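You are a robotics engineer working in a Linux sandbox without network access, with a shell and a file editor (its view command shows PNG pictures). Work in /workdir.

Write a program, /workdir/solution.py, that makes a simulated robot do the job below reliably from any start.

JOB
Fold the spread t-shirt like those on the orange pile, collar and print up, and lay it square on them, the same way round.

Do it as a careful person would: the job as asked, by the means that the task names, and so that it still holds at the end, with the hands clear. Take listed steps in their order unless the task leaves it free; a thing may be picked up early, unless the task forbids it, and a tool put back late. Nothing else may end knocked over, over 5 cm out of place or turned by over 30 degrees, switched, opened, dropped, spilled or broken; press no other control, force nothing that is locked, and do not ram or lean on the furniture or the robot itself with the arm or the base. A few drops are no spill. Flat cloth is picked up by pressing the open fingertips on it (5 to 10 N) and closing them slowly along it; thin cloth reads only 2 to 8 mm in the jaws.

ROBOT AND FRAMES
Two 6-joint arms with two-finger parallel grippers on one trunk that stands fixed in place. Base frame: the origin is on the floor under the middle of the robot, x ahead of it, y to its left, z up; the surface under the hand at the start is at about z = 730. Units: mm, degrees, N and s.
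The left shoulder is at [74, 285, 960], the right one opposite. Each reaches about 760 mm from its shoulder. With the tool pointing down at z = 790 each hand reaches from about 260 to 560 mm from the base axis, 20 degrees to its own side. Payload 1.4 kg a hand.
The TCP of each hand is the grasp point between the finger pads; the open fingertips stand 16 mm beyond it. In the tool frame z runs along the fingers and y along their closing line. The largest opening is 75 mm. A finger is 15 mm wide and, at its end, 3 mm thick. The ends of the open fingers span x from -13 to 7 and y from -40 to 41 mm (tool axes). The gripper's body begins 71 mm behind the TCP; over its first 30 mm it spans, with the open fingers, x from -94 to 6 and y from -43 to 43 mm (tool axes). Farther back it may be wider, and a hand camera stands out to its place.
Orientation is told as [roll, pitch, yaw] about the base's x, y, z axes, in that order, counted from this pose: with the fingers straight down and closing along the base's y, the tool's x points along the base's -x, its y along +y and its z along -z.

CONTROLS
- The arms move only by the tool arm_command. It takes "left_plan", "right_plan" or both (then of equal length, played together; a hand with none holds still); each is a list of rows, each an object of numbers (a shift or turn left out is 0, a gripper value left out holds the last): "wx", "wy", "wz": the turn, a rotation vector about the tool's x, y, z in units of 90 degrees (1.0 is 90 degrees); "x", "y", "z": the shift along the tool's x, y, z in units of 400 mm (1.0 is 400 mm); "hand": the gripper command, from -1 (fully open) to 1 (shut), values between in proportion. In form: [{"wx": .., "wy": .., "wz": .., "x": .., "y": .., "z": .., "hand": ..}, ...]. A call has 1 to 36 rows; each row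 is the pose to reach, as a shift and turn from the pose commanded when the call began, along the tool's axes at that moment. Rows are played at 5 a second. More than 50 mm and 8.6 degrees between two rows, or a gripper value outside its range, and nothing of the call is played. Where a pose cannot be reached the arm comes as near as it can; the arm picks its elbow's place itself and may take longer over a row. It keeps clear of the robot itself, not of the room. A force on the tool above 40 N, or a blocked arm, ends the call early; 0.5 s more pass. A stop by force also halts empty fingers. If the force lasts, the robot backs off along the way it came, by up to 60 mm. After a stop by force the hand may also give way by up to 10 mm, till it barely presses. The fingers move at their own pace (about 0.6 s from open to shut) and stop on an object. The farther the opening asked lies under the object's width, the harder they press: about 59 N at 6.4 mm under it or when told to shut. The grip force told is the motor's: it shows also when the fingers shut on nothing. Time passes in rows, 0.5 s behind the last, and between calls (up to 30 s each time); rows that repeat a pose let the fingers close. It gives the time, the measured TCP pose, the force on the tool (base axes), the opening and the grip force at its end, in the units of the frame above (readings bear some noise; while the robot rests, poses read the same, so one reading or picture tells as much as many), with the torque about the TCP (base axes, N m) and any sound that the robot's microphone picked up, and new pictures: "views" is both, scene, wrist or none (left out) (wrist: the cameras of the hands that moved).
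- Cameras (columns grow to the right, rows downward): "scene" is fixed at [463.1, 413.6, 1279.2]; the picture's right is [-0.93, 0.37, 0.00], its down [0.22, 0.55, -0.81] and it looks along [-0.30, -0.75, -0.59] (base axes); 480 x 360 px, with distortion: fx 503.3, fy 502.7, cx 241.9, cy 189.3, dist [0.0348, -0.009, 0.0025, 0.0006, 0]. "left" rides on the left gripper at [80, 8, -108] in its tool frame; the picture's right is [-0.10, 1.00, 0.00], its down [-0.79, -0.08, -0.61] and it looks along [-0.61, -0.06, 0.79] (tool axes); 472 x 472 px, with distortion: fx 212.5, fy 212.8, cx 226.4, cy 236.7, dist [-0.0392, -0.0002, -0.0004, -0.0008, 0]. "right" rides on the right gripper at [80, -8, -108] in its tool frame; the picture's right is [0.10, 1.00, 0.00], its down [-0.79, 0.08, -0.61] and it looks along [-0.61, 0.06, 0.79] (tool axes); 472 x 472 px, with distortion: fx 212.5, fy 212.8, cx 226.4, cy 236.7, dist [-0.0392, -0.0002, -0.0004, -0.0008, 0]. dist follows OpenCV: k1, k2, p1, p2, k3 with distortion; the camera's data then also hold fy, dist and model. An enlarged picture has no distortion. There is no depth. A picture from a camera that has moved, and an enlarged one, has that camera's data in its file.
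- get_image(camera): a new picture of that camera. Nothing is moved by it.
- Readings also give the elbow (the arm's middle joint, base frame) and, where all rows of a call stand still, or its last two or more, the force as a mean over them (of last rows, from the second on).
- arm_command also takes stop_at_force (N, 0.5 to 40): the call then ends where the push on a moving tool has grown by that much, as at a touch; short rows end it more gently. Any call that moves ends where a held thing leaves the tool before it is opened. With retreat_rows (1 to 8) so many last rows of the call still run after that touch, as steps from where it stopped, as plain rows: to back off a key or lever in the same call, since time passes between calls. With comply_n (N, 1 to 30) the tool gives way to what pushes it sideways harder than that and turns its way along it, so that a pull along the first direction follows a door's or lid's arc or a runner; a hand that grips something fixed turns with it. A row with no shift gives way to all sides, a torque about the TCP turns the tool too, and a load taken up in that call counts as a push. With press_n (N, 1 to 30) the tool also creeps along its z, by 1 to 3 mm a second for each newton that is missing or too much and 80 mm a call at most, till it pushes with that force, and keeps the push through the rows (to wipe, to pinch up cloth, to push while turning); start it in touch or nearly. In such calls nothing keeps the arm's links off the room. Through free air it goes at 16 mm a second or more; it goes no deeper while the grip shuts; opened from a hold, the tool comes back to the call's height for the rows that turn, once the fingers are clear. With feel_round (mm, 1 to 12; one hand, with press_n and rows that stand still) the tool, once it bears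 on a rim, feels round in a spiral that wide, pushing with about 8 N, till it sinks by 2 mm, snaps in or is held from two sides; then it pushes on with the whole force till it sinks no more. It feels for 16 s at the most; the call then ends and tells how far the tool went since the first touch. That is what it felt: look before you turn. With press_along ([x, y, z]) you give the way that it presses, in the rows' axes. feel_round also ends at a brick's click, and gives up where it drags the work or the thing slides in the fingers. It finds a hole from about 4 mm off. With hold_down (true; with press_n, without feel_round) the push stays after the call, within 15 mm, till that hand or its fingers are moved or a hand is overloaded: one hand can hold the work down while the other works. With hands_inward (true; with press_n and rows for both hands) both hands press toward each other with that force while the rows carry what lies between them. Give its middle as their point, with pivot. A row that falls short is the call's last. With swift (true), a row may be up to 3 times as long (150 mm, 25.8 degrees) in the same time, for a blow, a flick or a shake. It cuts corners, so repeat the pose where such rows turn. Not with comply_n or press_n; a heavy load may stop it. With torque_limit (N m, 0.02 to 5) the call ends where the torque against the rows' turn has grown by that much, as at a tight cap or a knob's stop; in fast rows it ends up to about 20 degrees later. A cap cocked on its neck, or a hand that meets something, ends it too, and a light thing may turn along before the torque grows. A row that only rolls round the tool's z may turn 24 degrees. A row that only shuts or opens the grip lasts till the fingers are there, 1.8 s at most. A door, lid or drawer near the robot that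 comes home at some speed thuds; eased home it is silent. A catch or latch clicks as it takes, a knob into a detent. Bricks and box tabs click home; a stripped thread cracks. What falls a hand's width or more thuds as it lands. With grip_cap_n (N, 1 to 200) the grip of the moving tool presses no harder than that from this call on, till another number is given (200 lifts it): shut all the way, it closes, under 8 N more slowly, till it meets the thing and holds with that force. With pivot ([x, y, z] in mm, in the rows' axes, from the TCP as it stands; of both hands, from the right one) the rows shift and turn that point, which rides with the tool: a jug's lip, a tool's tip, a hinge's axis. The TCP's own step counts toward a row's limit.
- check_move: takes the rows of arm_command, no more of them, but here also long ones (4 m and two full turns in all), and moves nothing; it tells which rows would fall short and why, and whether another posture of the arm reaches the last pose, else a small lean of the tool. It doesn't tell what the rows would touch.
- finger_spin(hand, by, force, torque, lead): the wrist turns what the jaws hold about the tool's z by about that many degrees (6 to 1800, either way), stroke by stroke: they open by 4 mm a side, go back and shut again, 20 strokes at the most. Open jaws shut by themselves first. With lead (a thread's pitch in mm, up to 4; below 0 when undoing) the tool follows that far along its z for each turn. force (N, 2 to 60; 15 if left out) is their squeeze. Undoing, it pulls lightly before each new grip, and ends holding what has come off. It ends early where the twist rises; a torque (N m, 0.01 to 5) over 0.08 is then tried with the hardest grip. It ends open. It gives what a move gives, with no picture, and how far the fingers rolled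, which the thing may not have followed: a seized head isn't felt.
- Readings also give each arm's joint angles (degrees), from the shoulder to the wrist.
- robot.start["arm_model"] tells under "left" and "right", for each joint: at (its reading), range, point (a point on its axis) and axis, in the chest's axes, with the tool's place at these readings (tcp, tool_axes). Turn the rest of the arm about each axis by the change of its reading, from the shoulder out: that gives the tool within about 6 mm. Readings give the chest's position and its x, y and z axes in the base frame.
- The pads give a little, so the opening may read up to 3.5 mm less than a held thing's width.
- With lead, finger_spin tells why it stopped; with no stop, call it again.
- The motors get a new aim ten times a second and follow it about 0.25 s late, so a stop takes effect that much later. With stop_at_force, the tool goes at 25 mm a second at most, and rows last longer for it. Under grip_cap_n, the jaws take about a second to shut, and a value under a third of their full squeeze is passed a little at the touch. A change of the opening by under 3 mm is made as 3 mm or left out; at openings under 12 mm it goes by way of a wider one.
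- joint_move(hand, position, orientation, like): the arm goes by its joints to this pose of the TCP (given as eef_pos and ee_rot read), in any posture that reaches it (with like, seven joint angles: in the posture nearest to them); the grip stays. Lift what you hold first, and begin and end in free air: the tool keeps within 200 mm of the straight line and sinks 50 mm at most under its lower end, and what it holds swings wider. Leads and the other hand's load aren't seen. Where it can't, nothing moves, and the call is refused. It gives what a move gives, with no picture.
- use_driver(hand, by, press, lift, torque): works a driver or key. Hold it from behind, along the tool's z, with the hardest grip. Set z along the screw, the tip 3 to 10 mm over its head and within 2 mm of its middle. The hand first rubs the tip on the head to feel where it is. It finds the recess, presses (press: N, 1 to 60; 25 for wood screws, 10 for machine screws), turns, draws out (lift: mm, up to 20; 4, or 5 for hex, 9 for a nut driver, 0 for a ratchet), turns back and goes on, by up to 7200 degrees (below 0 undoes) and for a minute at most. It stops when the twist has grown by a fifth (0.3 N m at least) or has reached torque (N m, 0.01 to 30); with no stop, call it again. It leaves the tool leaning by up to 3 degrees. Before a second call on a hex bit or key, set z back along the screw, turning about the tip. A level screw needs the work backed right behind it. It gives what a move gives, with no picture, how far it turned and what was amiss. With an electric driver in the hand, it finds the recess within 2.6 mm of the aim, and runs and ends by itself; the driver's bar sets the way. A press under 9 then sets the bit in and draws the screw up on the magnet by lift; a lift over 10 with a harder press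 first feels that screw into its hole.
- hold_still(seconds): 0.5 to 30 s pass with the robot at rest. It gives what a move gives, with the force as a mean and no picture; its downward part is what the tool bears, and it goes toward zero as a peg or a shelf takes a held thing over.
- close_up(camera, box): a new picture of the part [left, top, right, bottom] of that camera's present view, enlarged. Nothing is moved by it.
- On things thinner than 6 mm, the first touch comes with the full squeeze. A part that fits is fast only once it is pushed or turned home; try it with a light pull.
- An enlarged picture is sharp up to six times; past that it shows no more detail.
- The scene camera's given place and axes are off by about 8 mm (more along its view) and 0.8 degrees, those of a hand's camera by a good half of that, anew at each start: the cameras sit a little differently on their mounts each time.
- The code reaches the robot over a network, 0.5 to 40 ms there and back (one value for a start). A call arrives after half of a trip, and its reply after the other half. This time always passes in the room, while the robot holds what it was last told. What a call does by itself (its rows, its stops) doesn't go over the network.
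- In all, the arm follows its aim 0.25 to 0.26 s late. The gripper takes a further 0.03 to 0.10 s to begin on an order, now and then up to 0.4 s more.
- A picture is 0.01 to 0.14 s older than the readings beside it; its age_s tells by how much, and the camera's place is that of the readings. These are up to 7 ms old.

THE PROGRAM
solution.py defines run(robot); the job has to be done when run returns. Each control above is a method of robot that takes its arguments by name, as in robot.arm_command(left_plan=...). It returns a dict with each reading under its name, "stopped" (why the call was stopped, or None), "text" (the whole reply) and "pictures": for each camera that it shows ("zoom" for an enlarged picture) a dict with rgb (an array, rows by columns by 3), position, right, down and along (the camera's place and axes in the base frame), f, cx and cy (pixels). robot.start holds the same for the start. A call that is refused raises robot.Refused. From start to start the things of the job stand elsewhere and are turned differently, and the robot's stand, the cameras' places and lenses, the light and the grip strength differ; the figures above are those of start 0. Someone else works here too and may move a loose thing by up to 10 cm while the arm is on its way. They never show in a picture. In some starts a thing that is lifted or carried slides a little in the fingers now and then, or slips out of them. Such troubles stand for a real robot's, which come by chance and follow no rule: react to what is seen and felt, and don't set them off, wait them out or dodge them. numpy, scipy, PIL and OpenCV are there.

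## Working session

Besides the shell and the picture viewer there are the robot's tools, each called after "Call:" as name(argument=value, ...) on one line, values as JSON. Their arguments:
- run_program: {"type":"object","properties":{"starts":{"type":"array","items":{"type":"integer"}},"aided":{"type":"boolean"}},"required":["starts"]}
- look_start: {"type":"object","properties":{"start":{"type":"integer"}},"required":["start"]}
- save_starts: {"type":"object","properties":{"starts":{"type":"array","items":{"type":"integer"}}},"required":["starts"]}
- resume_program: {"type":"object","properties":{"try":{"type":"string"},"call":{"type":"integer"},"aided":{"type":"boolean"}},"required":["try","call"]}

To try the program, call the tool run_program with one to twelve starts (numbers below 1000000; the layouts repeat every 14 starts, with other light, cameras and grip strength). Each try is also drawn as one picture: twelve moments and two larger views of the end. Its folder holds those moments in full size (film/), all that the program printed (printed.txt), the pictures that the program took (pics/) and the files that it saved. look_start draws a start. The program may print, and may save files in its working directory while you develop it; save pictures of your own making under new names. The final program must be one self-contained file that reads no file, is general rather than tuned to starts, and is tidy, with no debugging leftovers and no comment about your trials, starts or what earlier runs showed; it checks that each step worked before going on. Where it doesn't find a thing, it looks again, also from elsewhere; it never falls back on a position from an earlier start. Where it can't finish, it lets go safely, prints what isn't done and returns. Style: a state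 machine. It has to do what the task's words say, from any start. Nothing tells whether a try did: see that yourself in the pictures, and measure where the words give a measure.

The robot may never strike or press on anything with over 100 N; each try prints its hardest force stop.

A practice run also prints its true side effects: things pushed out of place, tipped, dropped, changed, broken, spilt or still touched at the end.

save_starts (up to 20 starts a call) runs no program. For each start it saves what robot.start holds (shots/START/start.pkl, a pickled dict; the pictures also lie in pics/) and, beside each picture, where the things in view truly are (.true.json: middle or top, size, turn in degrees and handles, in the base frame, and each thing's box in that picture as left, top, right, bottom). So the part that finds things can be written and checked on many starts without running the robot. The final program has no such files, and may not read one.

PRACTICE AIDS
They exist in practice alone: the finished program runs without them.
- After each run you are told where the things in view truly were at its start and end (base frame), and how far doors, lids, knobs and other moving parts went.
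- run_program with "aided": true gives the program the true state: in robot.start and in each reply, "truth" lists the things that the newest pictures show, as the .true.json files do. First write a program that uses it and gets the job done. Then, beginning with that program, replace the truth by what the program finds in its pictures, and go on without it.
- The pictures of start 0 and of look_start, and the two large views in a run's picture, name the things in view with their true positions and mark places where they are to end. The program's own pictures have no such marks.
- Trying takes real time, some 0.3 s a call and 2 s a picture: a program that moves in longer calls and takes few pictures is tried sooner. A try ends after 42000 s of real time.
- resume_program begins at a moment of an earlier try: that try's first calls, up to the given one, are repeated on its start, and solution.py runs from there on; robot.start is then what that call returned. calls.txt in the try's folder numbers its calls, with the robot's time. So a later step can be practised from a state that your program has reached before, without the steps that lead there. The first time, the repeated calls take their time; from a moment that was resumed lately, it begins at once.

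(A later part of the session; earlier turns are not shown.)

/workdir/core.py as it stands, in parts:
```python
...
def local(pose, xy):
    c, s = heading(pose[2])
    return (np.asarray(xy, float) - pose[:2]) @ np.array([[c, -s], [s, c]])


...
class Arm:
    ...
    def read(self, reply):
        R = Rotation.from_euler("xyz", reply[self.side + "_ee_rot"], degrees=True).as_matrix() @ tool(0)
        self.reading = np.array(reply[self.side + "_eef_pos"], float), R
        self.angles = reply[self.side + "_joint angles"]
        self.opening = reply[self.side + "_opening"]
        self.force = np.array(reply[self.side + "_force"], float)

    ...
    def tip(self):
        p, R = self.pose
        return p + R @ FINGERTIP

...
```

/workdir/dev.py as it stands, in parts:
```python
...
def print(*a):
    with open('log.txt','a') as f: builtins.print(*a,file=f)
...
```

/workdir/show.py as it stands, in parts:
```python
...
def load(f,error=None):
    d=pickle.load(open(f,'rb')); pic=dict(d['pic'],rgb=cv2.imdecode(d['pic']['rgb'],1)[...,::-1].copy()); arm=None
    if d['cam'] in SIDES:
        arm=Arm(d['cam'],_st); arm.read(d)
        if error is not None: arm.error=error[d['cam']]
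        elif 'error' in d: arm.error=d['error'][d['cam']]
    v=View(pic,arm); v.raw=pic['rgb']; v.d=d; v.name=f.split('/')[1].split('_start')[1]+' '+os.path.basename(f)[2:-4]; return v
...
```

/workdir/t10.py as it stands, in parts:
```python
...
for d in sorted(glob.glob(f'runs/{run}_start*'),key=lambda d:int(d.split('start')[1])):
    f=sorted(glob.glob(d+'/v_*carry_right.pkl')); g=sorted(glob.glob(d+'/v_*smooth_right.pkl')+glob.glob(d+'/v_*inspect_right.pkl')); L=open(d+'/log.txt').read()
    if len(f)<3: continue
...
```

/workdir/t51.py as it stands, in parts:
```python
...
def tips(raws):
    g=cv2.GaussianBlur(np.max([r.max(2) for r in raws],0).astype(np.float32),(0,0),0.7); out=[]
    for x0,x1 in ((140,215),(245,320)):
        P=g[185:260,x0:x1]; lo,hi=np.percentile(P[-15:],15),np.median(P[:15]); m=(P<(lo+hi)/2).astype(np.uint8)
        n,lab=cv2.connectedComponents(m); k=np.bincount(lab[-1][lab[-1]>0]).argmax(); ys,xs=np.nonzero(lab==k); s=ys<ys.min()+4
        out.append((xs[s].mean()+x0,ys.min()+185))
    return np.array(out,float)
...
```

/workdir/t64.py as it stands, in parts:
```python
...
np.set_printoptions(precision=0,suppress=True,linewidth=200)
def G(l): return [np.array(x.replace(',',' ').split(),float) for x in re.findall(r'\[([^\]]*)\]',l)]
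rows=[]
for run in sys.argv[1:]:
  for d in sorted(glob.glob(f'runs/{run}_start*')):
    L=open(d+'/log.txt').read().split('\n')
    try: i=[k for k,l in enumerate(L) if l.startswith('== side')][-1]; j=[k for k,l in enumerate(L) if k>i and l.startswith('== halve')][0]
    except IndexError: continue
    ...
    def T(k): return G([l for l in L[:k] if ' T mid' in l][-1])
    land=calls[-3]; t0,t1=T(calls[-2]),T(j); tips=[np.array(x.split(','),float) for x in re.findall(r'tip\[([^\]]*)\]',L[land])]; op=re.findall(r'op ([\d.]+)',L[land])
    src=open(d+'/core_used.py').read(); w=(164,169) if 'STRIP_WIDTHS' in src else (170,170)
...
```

View /workdir/tmp/b.png

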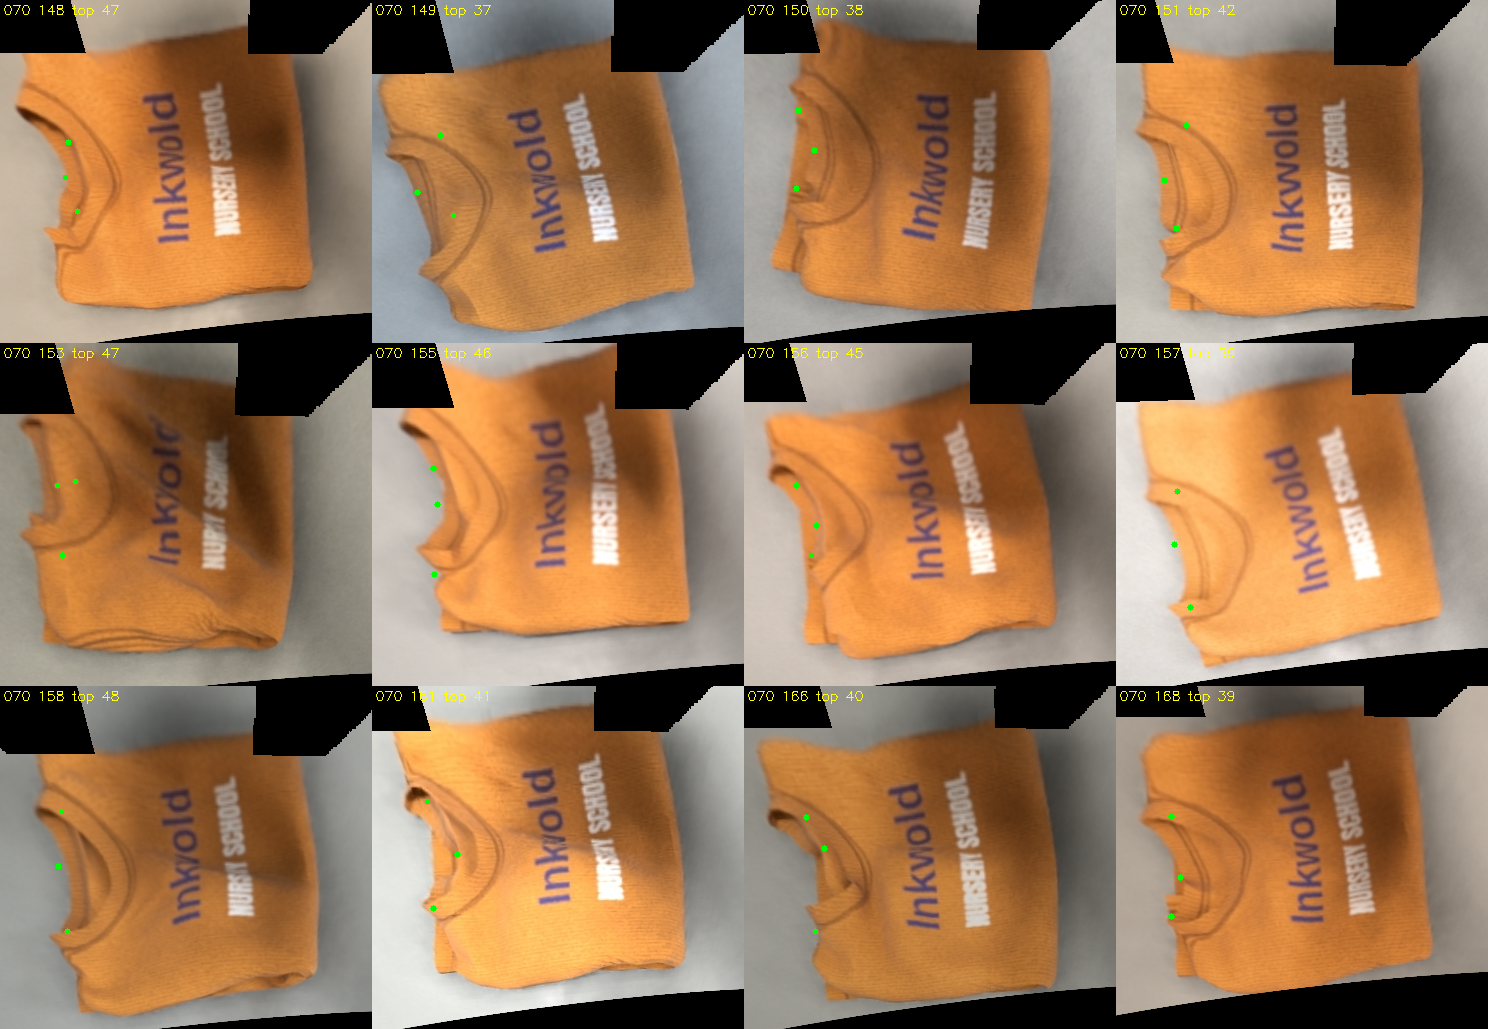

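View /workdir/tmp/a.png

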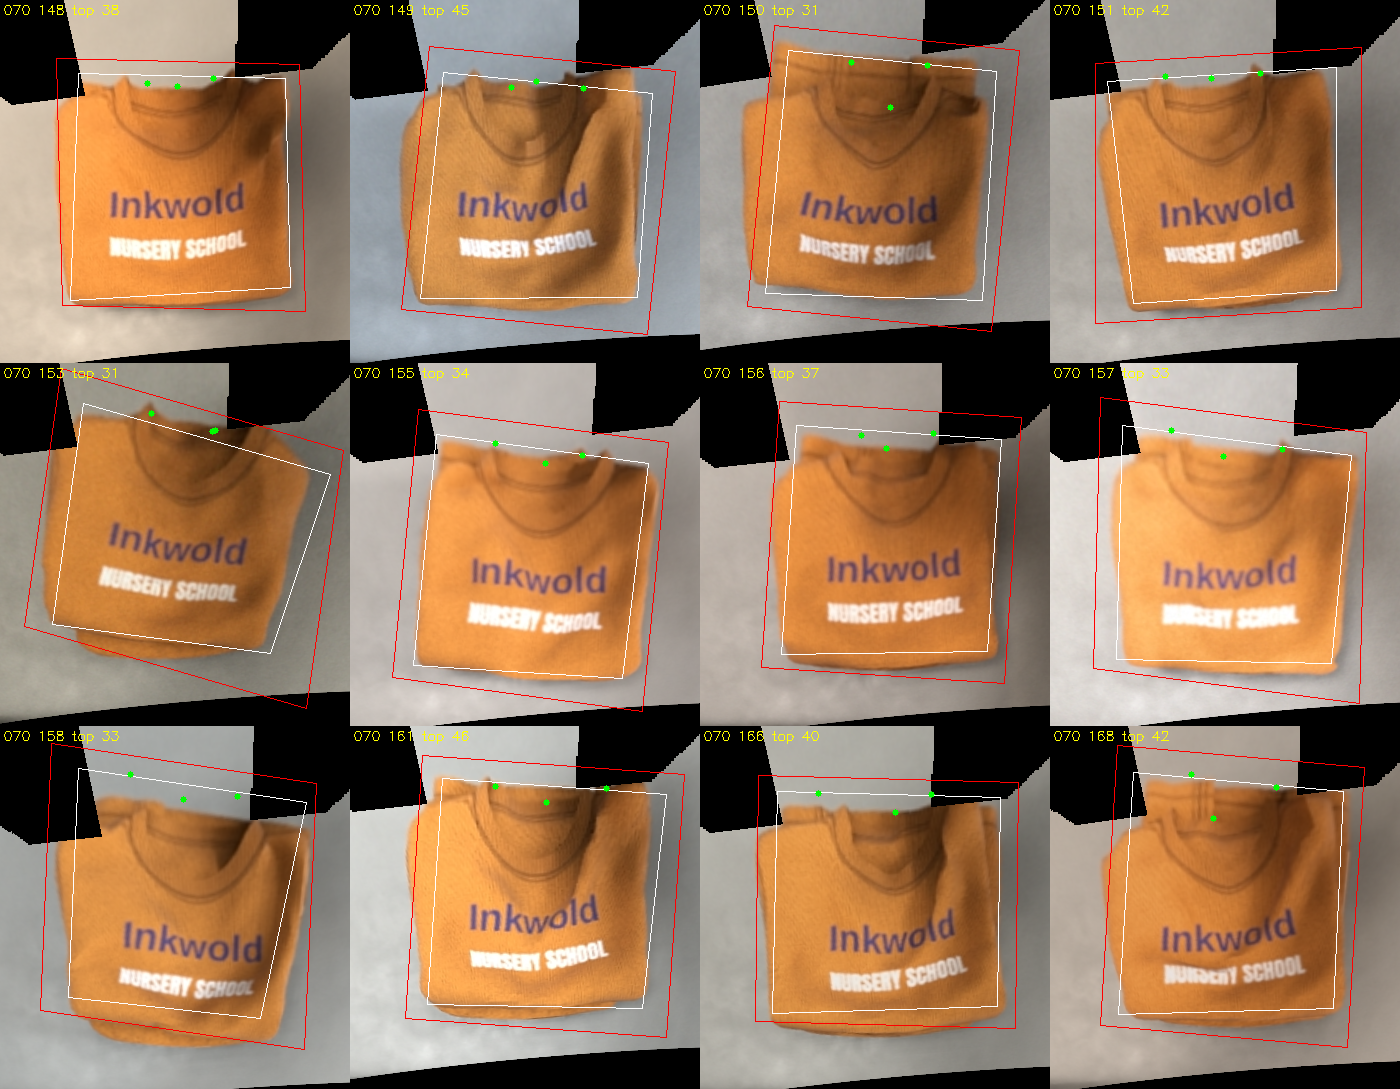

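```bash
cd /workdir && cat > t65.py <<'EOF'
# what predicts the final thickness: t65.py RUN...
import sys,glob,re,pickle,numpy as np
from core import *
np.set_printoptions(precision=2,suppress=True,linewidth=220)
def G(l): return [np.array(x.replace(',',' ').split(),float) for x in re.findall(r'\[([^\]]*)\]',l)]
def T(f): return [t for t in pickle.load(open(f,'rb'))['truth'] if 'neck' in t][0]
names='neck_v neck_u gl_u gr_u gl_v gr_v opl opr p3 p4 p5 p6 Wtop Whem tipr_v tipl_v tipr_u bundle_top bite_v laid_top'.split(); X=[];Y=[];N=[]
for run in sys.argv[1:]:
  for d in sorted(glob.glob(f'runs/{run}_start*')):
    L=open(d+'/log.txt').read().split('\n')
    try:
        i=[k for k,l in enumerate(L) if l.startswith('  > hem')][-1]; j=[k for k,l in enumerate(L) if l.startswith('== halve')][-1]
        b=G([l for l in L[j:] if 'located' in l][0])[0]; hem=G(L[i])[0]; g=G([l for l in L[:i] if '> grips' in l][-1])
        land=[l for l in L[i:] if ' tip[' in l][0]; tips=[local(hem,np.array(x.split(','),float)[:2]) for x in re.findall(r'tip\[([^\]]*)\]',land)]; op=[float(x) for x in re.findall(r'op ([\d.]+)',land)]
        B=T(sorted(glob.glob(d+'/v_*carry_right.pkl'))[2]); S=T(sorted(glob.glob(d+'/v_*smooth_right.pkl'))[0]); F=T(sorted(glob.glob(d+'/v_*inspect_right.pkl'))[0])
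        bite=[l for l in L if '> bite' in l][-1].split()[-1]
    except IndexError: continue
    n=local(hem,B['neck'][:2])
    X.append([n[1],n[0],g[0][0],g[2][0],g[0][1],g[2][1],*op,*b[3:7],b[3]+b[5],b[4]+b[6],tips[1][1],tips[0][1],tips[1][0],B['top_z']-730,float(bite),S['top_z']-791]); Y.append(F['top_z']-791); N.append(d[5:])
X=np.array(X);Y=np.array(Y); print(len(Y),Y.mean(),Y.std())
for k,nm in enumerate(names): print('%-10s mean %6.1f sd %5.1f  r(final) %5.2f  r(laid) %5.2f'%(nm,X[:,k].mean(),X[:,k].std(),np.corrcoef(X[:,k],Y)[0,1],np.corrcoef(X[:,k],X[:,-1])[0,1]))
for k in np.argsort(Y): print(N[k],int(Y[k]),X[k].round().astype(int).tolist())
EOF
python t65.py 066 067 068 069 070
```

```text
60 36.5 4.165333119931706
neck_v     mean    4.2 sd   9.1  r(final)  0.13  r(laid) -0.04
neck_u     mean    8.4 sd  13.1  r(final)  0.23  r(laid)  0.22
gl_u       mean   38.0 sd   4.4  r(final) -0.09  r(laid) -0.01
gr_u       mean   37.6 sd   2.2  r(final) -0.08  r(laid)  0.02
gl_v       mean   57.0 sd   9.4  r(final)  0.16  r(laid)  0.23
gr_v       mean  -60.4 sd   5.5  r(final)  0.17  r(laid)  0.12
opl        mean    2.7 sd   0.6  r(final) -0.15  r(laid) -0.13
opr        mean    3.0 sd   0.6  r(final) -0.23  r(laid)  0.08
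p3         mean   86.5 sd   4.4  r(final) -0.15  r(laid) -0.09
p4         mean   85.7 sd   6.1  r(final)  0.12  r(laid)  0.18
p5         mean   80.0 sd   8.2  r(final)  0.09  r(laid)  0.17
p6         mean   85.8 sd   6.2  r(final) -0.04  r(laid) -0.15
Wtop       mean  166.5 sd   7.7  r(final)  0.02  r(laid)  0.13
Whem       mean  171.5 sd   6.0  r(final)  0.08  r(laid)  0.03
tipr_v     mean  -68.4 sd   6.1  r(final)  0.01  r(laid) -0.09
tipl_v     mean   63.8 sd   7.2  r(final)  0.10  r(laid)  0.18
tipr_u     mean  -39.8 sd   9.4  r(final) -0.03  r(laid) -0.10
bundle_top mean   43.5 sd   6.2  r(final) -0.01  r(laid)  0.10
bite_v     mean    2.9 sd   1.6  r(final) -0.05  r(laid)  0.05
laid_top   mean   41.7 sd   4.1  r(final)  0.67  r(laid)  1.00
068_start164 31 [-17, 7, 41, 41, 75, -62, 2, 4, 85, 85, 97, 83, 182, 168, -86, 75, -37, 50, 4, 43]
070_start153 31 [-19, 2, 38, 41, 59, -65, 3, 4, 90, 89, 79, 81, 169, 170, -70, 66, -47, 47, 4, 42]
070_start150 31 [-2, -8, 35, 41, 66, -66, 4, 4, 89, 80, 87, 85, 176, 165, -78, 72, -51, 38, 2, 37]
066_start148 32 [17, 10, 35, 38, 49, -65, 3, 4, 88, 79, 75, 93, 163, 172, -68, 62, -33, 35, 3, 35]
066_start153 32 [0, -5, 38, 40, 64, -66, 3, 4, 90, 86, 84, 80, 174, 166, -75, 70, -29, 38, 4, 40]
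067_start163 33 [2, 25, 34, 38, 61, -64, 2, 3, 90, 82, 80, 89, 169, 171, -67, 65, -35, 46, 3, 40]
066_start157 33 [-1, 10, 38, 35, 64, -58, 2, 4, 85, 91, 89, 88, 173, 179, -65, 65, -28, 43, 4, 40]
066_start139 33 [-2, 0, 36, 42, 58, -66, 3, 3, 91, 87, 77, 76, 168, 162, -71, 68, -29, 37, 3, 38]
067_start165 33 [10, 15, 39, 36, 63, -60, 2, 2, 91, 82, 81, 80, 172, 162, -69, 67, -30, 36, 7, 40]
069_start154 33 [-6, -21, 34, 39, 55, -67, 3, 3, 88, 80, 79, 97, 167, 177, -73, 61, -56, 56, 3, 36]
070_start157 33 [17, 8, 40, 35, 49, -61, 4, 3, 87, 85, 76, 95, 163, 180, -66, 59, -47, 39, 1, 47]
070_start158 33 [-5, 12, 33, 37, 52, -62, 2, 3, 88, 92, 70, 86, 158, 178, -62, 67, -50, 48, 5, 40]
069_start158 33 [-3, 16, 37, 35, 46, -59, 3, 3, 84, 96, 69, 90, 153, 186, -60, 59, -55, 39, 3, 37]
068_start170 33 [16, 13, 44, 36, 42, -53, 3, 2, 81, 84, 72, 83, 154, 167, -59, 54, -32, 38, 0, 36]
066_start116 33 [13, 14, 37, 34, 45, -61, 3, 2, 86, 95, 70, 78, 156, 173, -61, 59, -32, 39, 4, 37]
066_start114 33 [3, 11, 40, 36, 68, -55, 2, 3, 81, 85, 95, 87, 176, 172, -72, 66, -30, 41, 5, 39]
069_start153 33 [2, -5, 37, 40, 62, -65, 4, 4, 90, 85, 82, 85, 172, 170, -73, 69, -52, 40, 1, 39]
066_start156 34 [-5, 1, 40, 35, 65, -53, 2, 3, 79, 85, 82, 90, 161, 175, -69, 73, -30, 44, 2, 42]
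067_start162 34 [10, 8, 38, 40, 58, -64, 2, 4, 90, 74, 83, 96, 172, 170, -74, 64, -33, 41, 0, 39]
068_start165 34 [8, 4, 38, 37, 62, -59, 2, 2, 90, 90, 79, 83, 169, 173, -63, 71, -36, 41, -1, 38]
067_start166 34 [9, -2, 33, 36, 62, -54, 2, 3, 82, 83, 84, 85, 165, 168, -68, 61, -31, 43, 3, 41]
067_start170 34 [1, -3, 40, 39, 44, -52, 4, 3, 83, 81, 72, 88, 154, 169, -55, 49, -32, 62, 1, 38]
070_start155 34 [1, 6, 54, 36, 40, -63, 3, 3, 84, 81, 84, 90, 168, 171, -77, 46, -38, 46, 2, 36]
069_start159 34 [19, 12, 36, 37, 50, -63, 3, 3, 89, 91, 73, 86, 162, 177, -65, 63, -54, 38, 4, 35]
066_start152 34 [21, 2, 34, 37, 55, -63, 4, 3, 90, 86, 77, 82, 166, 168, -68, 65, -31, 35, 5, 36]
069_start151 35 [-12, -3, 48, 35, 59, -52, 2, 2, 79, 78, 95, 94, 174, 172, -75, 56, -49, 43, 4, 41]
068_start168 35 [7, 14, 38, 36, 50, -64, 3, 2, 86, 92, 72, 82, 158, 174, -73, 57, -34, 42, 3, 37]
069_start152 35 [-2, -8, 32, 38, 51, -64, 3, 3, 90, 83, 72, 93, 162, 176, -64, 62, -56, 39, 2, 37]
069_start148 35 [3, -5, 34, 38, 50, -65, 3, 4, 90, 83, 73, 91, 163, 174, -68, 59, -54, 43, 4, 42]
068_start162 35 [3, 13, 37, 42, 62, -68, 3, 2, 94, 72, 83, 97, 177, 169, -79, 68, -37, 45, 2, 37]
066_start149 36 [9, 11, 39, 40, 59, -63, 2, 4, 90, 78, 77, 85, 167, 162, -66, 70, -33, 42, 5, 40]
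067_start160 36 [-8, 18, 36, 36, 63, -58, 2, 4, 86, 94, 79, 85, 165, 179, -66, 69, -31, 47, 6, 46]
066_start150 36 [1, 20, 38, 41, 74, -63, 2, 4, 87, 84, 97, 81, 184, 164, -77, 72, -33, 56, 4, 43]
067_start161 36 [17, 20, 44, 37, 58, -58, 4, 2, 87, 99, 87, 74, 174, 173, -67, 64, -31, 44, 2, 43]
066_start140 36 [11, 5, 37, 35, 48, -60, 3, 2, 90, 83, 73, 88, 162, 170, -59, 62, -31, 40, 4, 37]
067_start167 36 [13, 24, 34, 40, 56, -64, 2, 3, 92, 88, 74, 76, 166, 164, -67, 66, -32, 50, 4, 44]
069_start155 36 [5, 15, 55, 38, 32, -67, 4, 2, 90, 94, 74, 85, 165, 179, -72, 47, -48, 40, 2, 44]
070_start156 37 [3, -12, 42, 37, 55, -55, 2, 3, 81, 81, 76, 81, 156, 162, -66, 67, -47, 45, 4, 40]
069_start149 37 [2, -11, 39, 39, 65, -64, 3, 3, 90, 77, 82, 81, 173, 158, -72, 77, -56, 41, 4, 46]
069_start150 37 [-5, -6, 38, 42, 72, -64, 3, 4, 88, 79, 94, 84, 182, 163, -77, 72, -56, 44, 4, 48]
069_start157 37 [9, 0, 32, 35, 59, -58, 2, 3, 85, 83, 79, 98, 164, 182, -67, 67, -57, 48, 1, 40]
068_start166 37 [2, 25, 44, 34, 49, -52, 2, 2, 80, 84, 83, 89, 163, 173, -65, 49, -32, 41, 3, 45]
068_start160 38 [5, 35, 37, 36, 61, -61, 2, 2, 90, 83, 77, 93, 167, 176, -63, 75, -39, 45, 2, 42]
069_start156 38 [6, 20, 39, 36, 56, -52, 2, 3, 78, 99, 75, 72, 153, 172, -64, 66, -54, 50, 1, 48]
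070_start148 38 [8, 6, 40, 37, 43, -69, 3, 4, 92, 80, 73, 85, 165, 165, -68, 52, -44, 47, 2, 48]
068_start171 39 [-15, -25, 39, 35, 68, -48, 2, 3, 76, 85, 92, 85, 168, 170, -62, 62, -36, 68, 5, 41]
067_start171 39 [2, 46, 40, 34, 65, -47, 2, 3, 75, 92, 89, 83, 164, 175, -65, 54, -27, 41, 2, 40]
067_start168 39 [15, 16, 37, 39, 42, -70, 3, 2, 94, 93, 68, 74, 161, 167, -70, 56, -31, 46, 4, 45]
070_start166 40 [-1, 3, 34, 34, 55, -54, 3, 3, 82, 86, 77, 95, 159, 181, -59, 58, -47, 40, 2, 47]
067_start169 40 [15, 24, 36, 36, 63, -54, 2, 2, 84, 95, 84, 80, 168, 175, -63, 67, -33, 46, 3, 47]
068_start167 41 [7, 13, 32, 41, 54, -63, 2, 3, 92, 88, 72, 83, 164, 171, -67, 67, -37, 39, 3, 48]
066_start154 42 [8, 6, 34, 39, 55, -67, 2, 3, 89, 80, 79, 92, 168, 172, -75, 64, -32, 52, 1, 45]
070_start151 42 [12, 6, 36, 36, 46, -59, 3, 3, 85, 86, 68, 96, 153, 182, -63, 56, -47, 42, 1, 45]
070_start168 42 [15, 9, 36, 39, 40, -68, 3, 3, 92, 80, 60, 89, 152, 169, -63, 57, -47, 39, 6, 45]
068_start169 43 [19, 30, 36, 35, 62, -55, 2, 2, 82, 96, 83, 81, 165, 177, -65, 67, -37, 49, 5, 47]
070_start149 45 [3, 14, 38, 37, 67, -61, 4, 3, 86, 78, 84, 89, 170, 166, -71, 74, -50, 37, 3, 46]
068_start161 46 [11, 23, 36, 38, 66, -55, 3, 4, 84, 87, 86, 93, 170, 180, -70, 68, -36, 36, 4, 49]
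070_start161 46 [-2, -15, 36, 38, 68, -53, 3, 3, 82, 94, 89, 84, 171, 178, -69, 71, -48, 41, 1, 47]
068_start163 47 [10, 20, 37, 37, 58, -64, 2, 2, 90, 92, 79, 77, 169, 169, -66, 66, -38, 36, 2, 43]
067_start164 48 [-12, 17, 41, 39, 77, -62, 2, 3, 83, 83, 100, 82, 184, 165, -85, 72, -33, 44, 2, 48]
```

```bash
cd /workdir && ls && wc -l p*_*.py solution.py
```

```text
__pycache__
build.sh
cal.py
cal2.py
cal3.py
core.py
dev.py
exp.py
final.py
final_solution.py
kin.py
layvar.py
mock.py
mont.py
p1_head.py
p2_arm.py
p3_vision.py
p4_motion.py
p5_job.py
per.py
pics
rel.py
runs
shots
show.py
solution.py
stage.py
start0
t1.py
t10.py
t10f.py
t11.py
t12.py
t13.py
t14.py
t15.py
t16.py
t17.py
t18.py
t19.py
t2.py
t20.py
t21.py
t22.py
t23.py
t24.py
t25.py
t26.py
t27.py
t28.py
t29.py
t3.py
t30.py
t31.py
t32.py
t33.py
t34.py
t35.py
t36.py
t37.py
t38.py
t39.py
t4.py
t40.py
t41.py
t42.py
t43.py
t44.py
t45.py
t46.py
t47.py
t48.py
t49.py
t5.py
t50.py
t51.py
t52.py
t53.py
t54.py
t55.py
t56.py
t57.py
t58.py
t59.py
t6.py
t60.py
t61.py
t62.py
t63.py
t64.py
t65.py
t7.py
t8.py
t9.py
tmp
vis.py
wrap.py
    90 p1_head.py
   166 p2_arm.py
   272 p3_vision.py
   111 p4_motion.py
   647 p5_job.py
  1233 solution.py
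  2519 total
```

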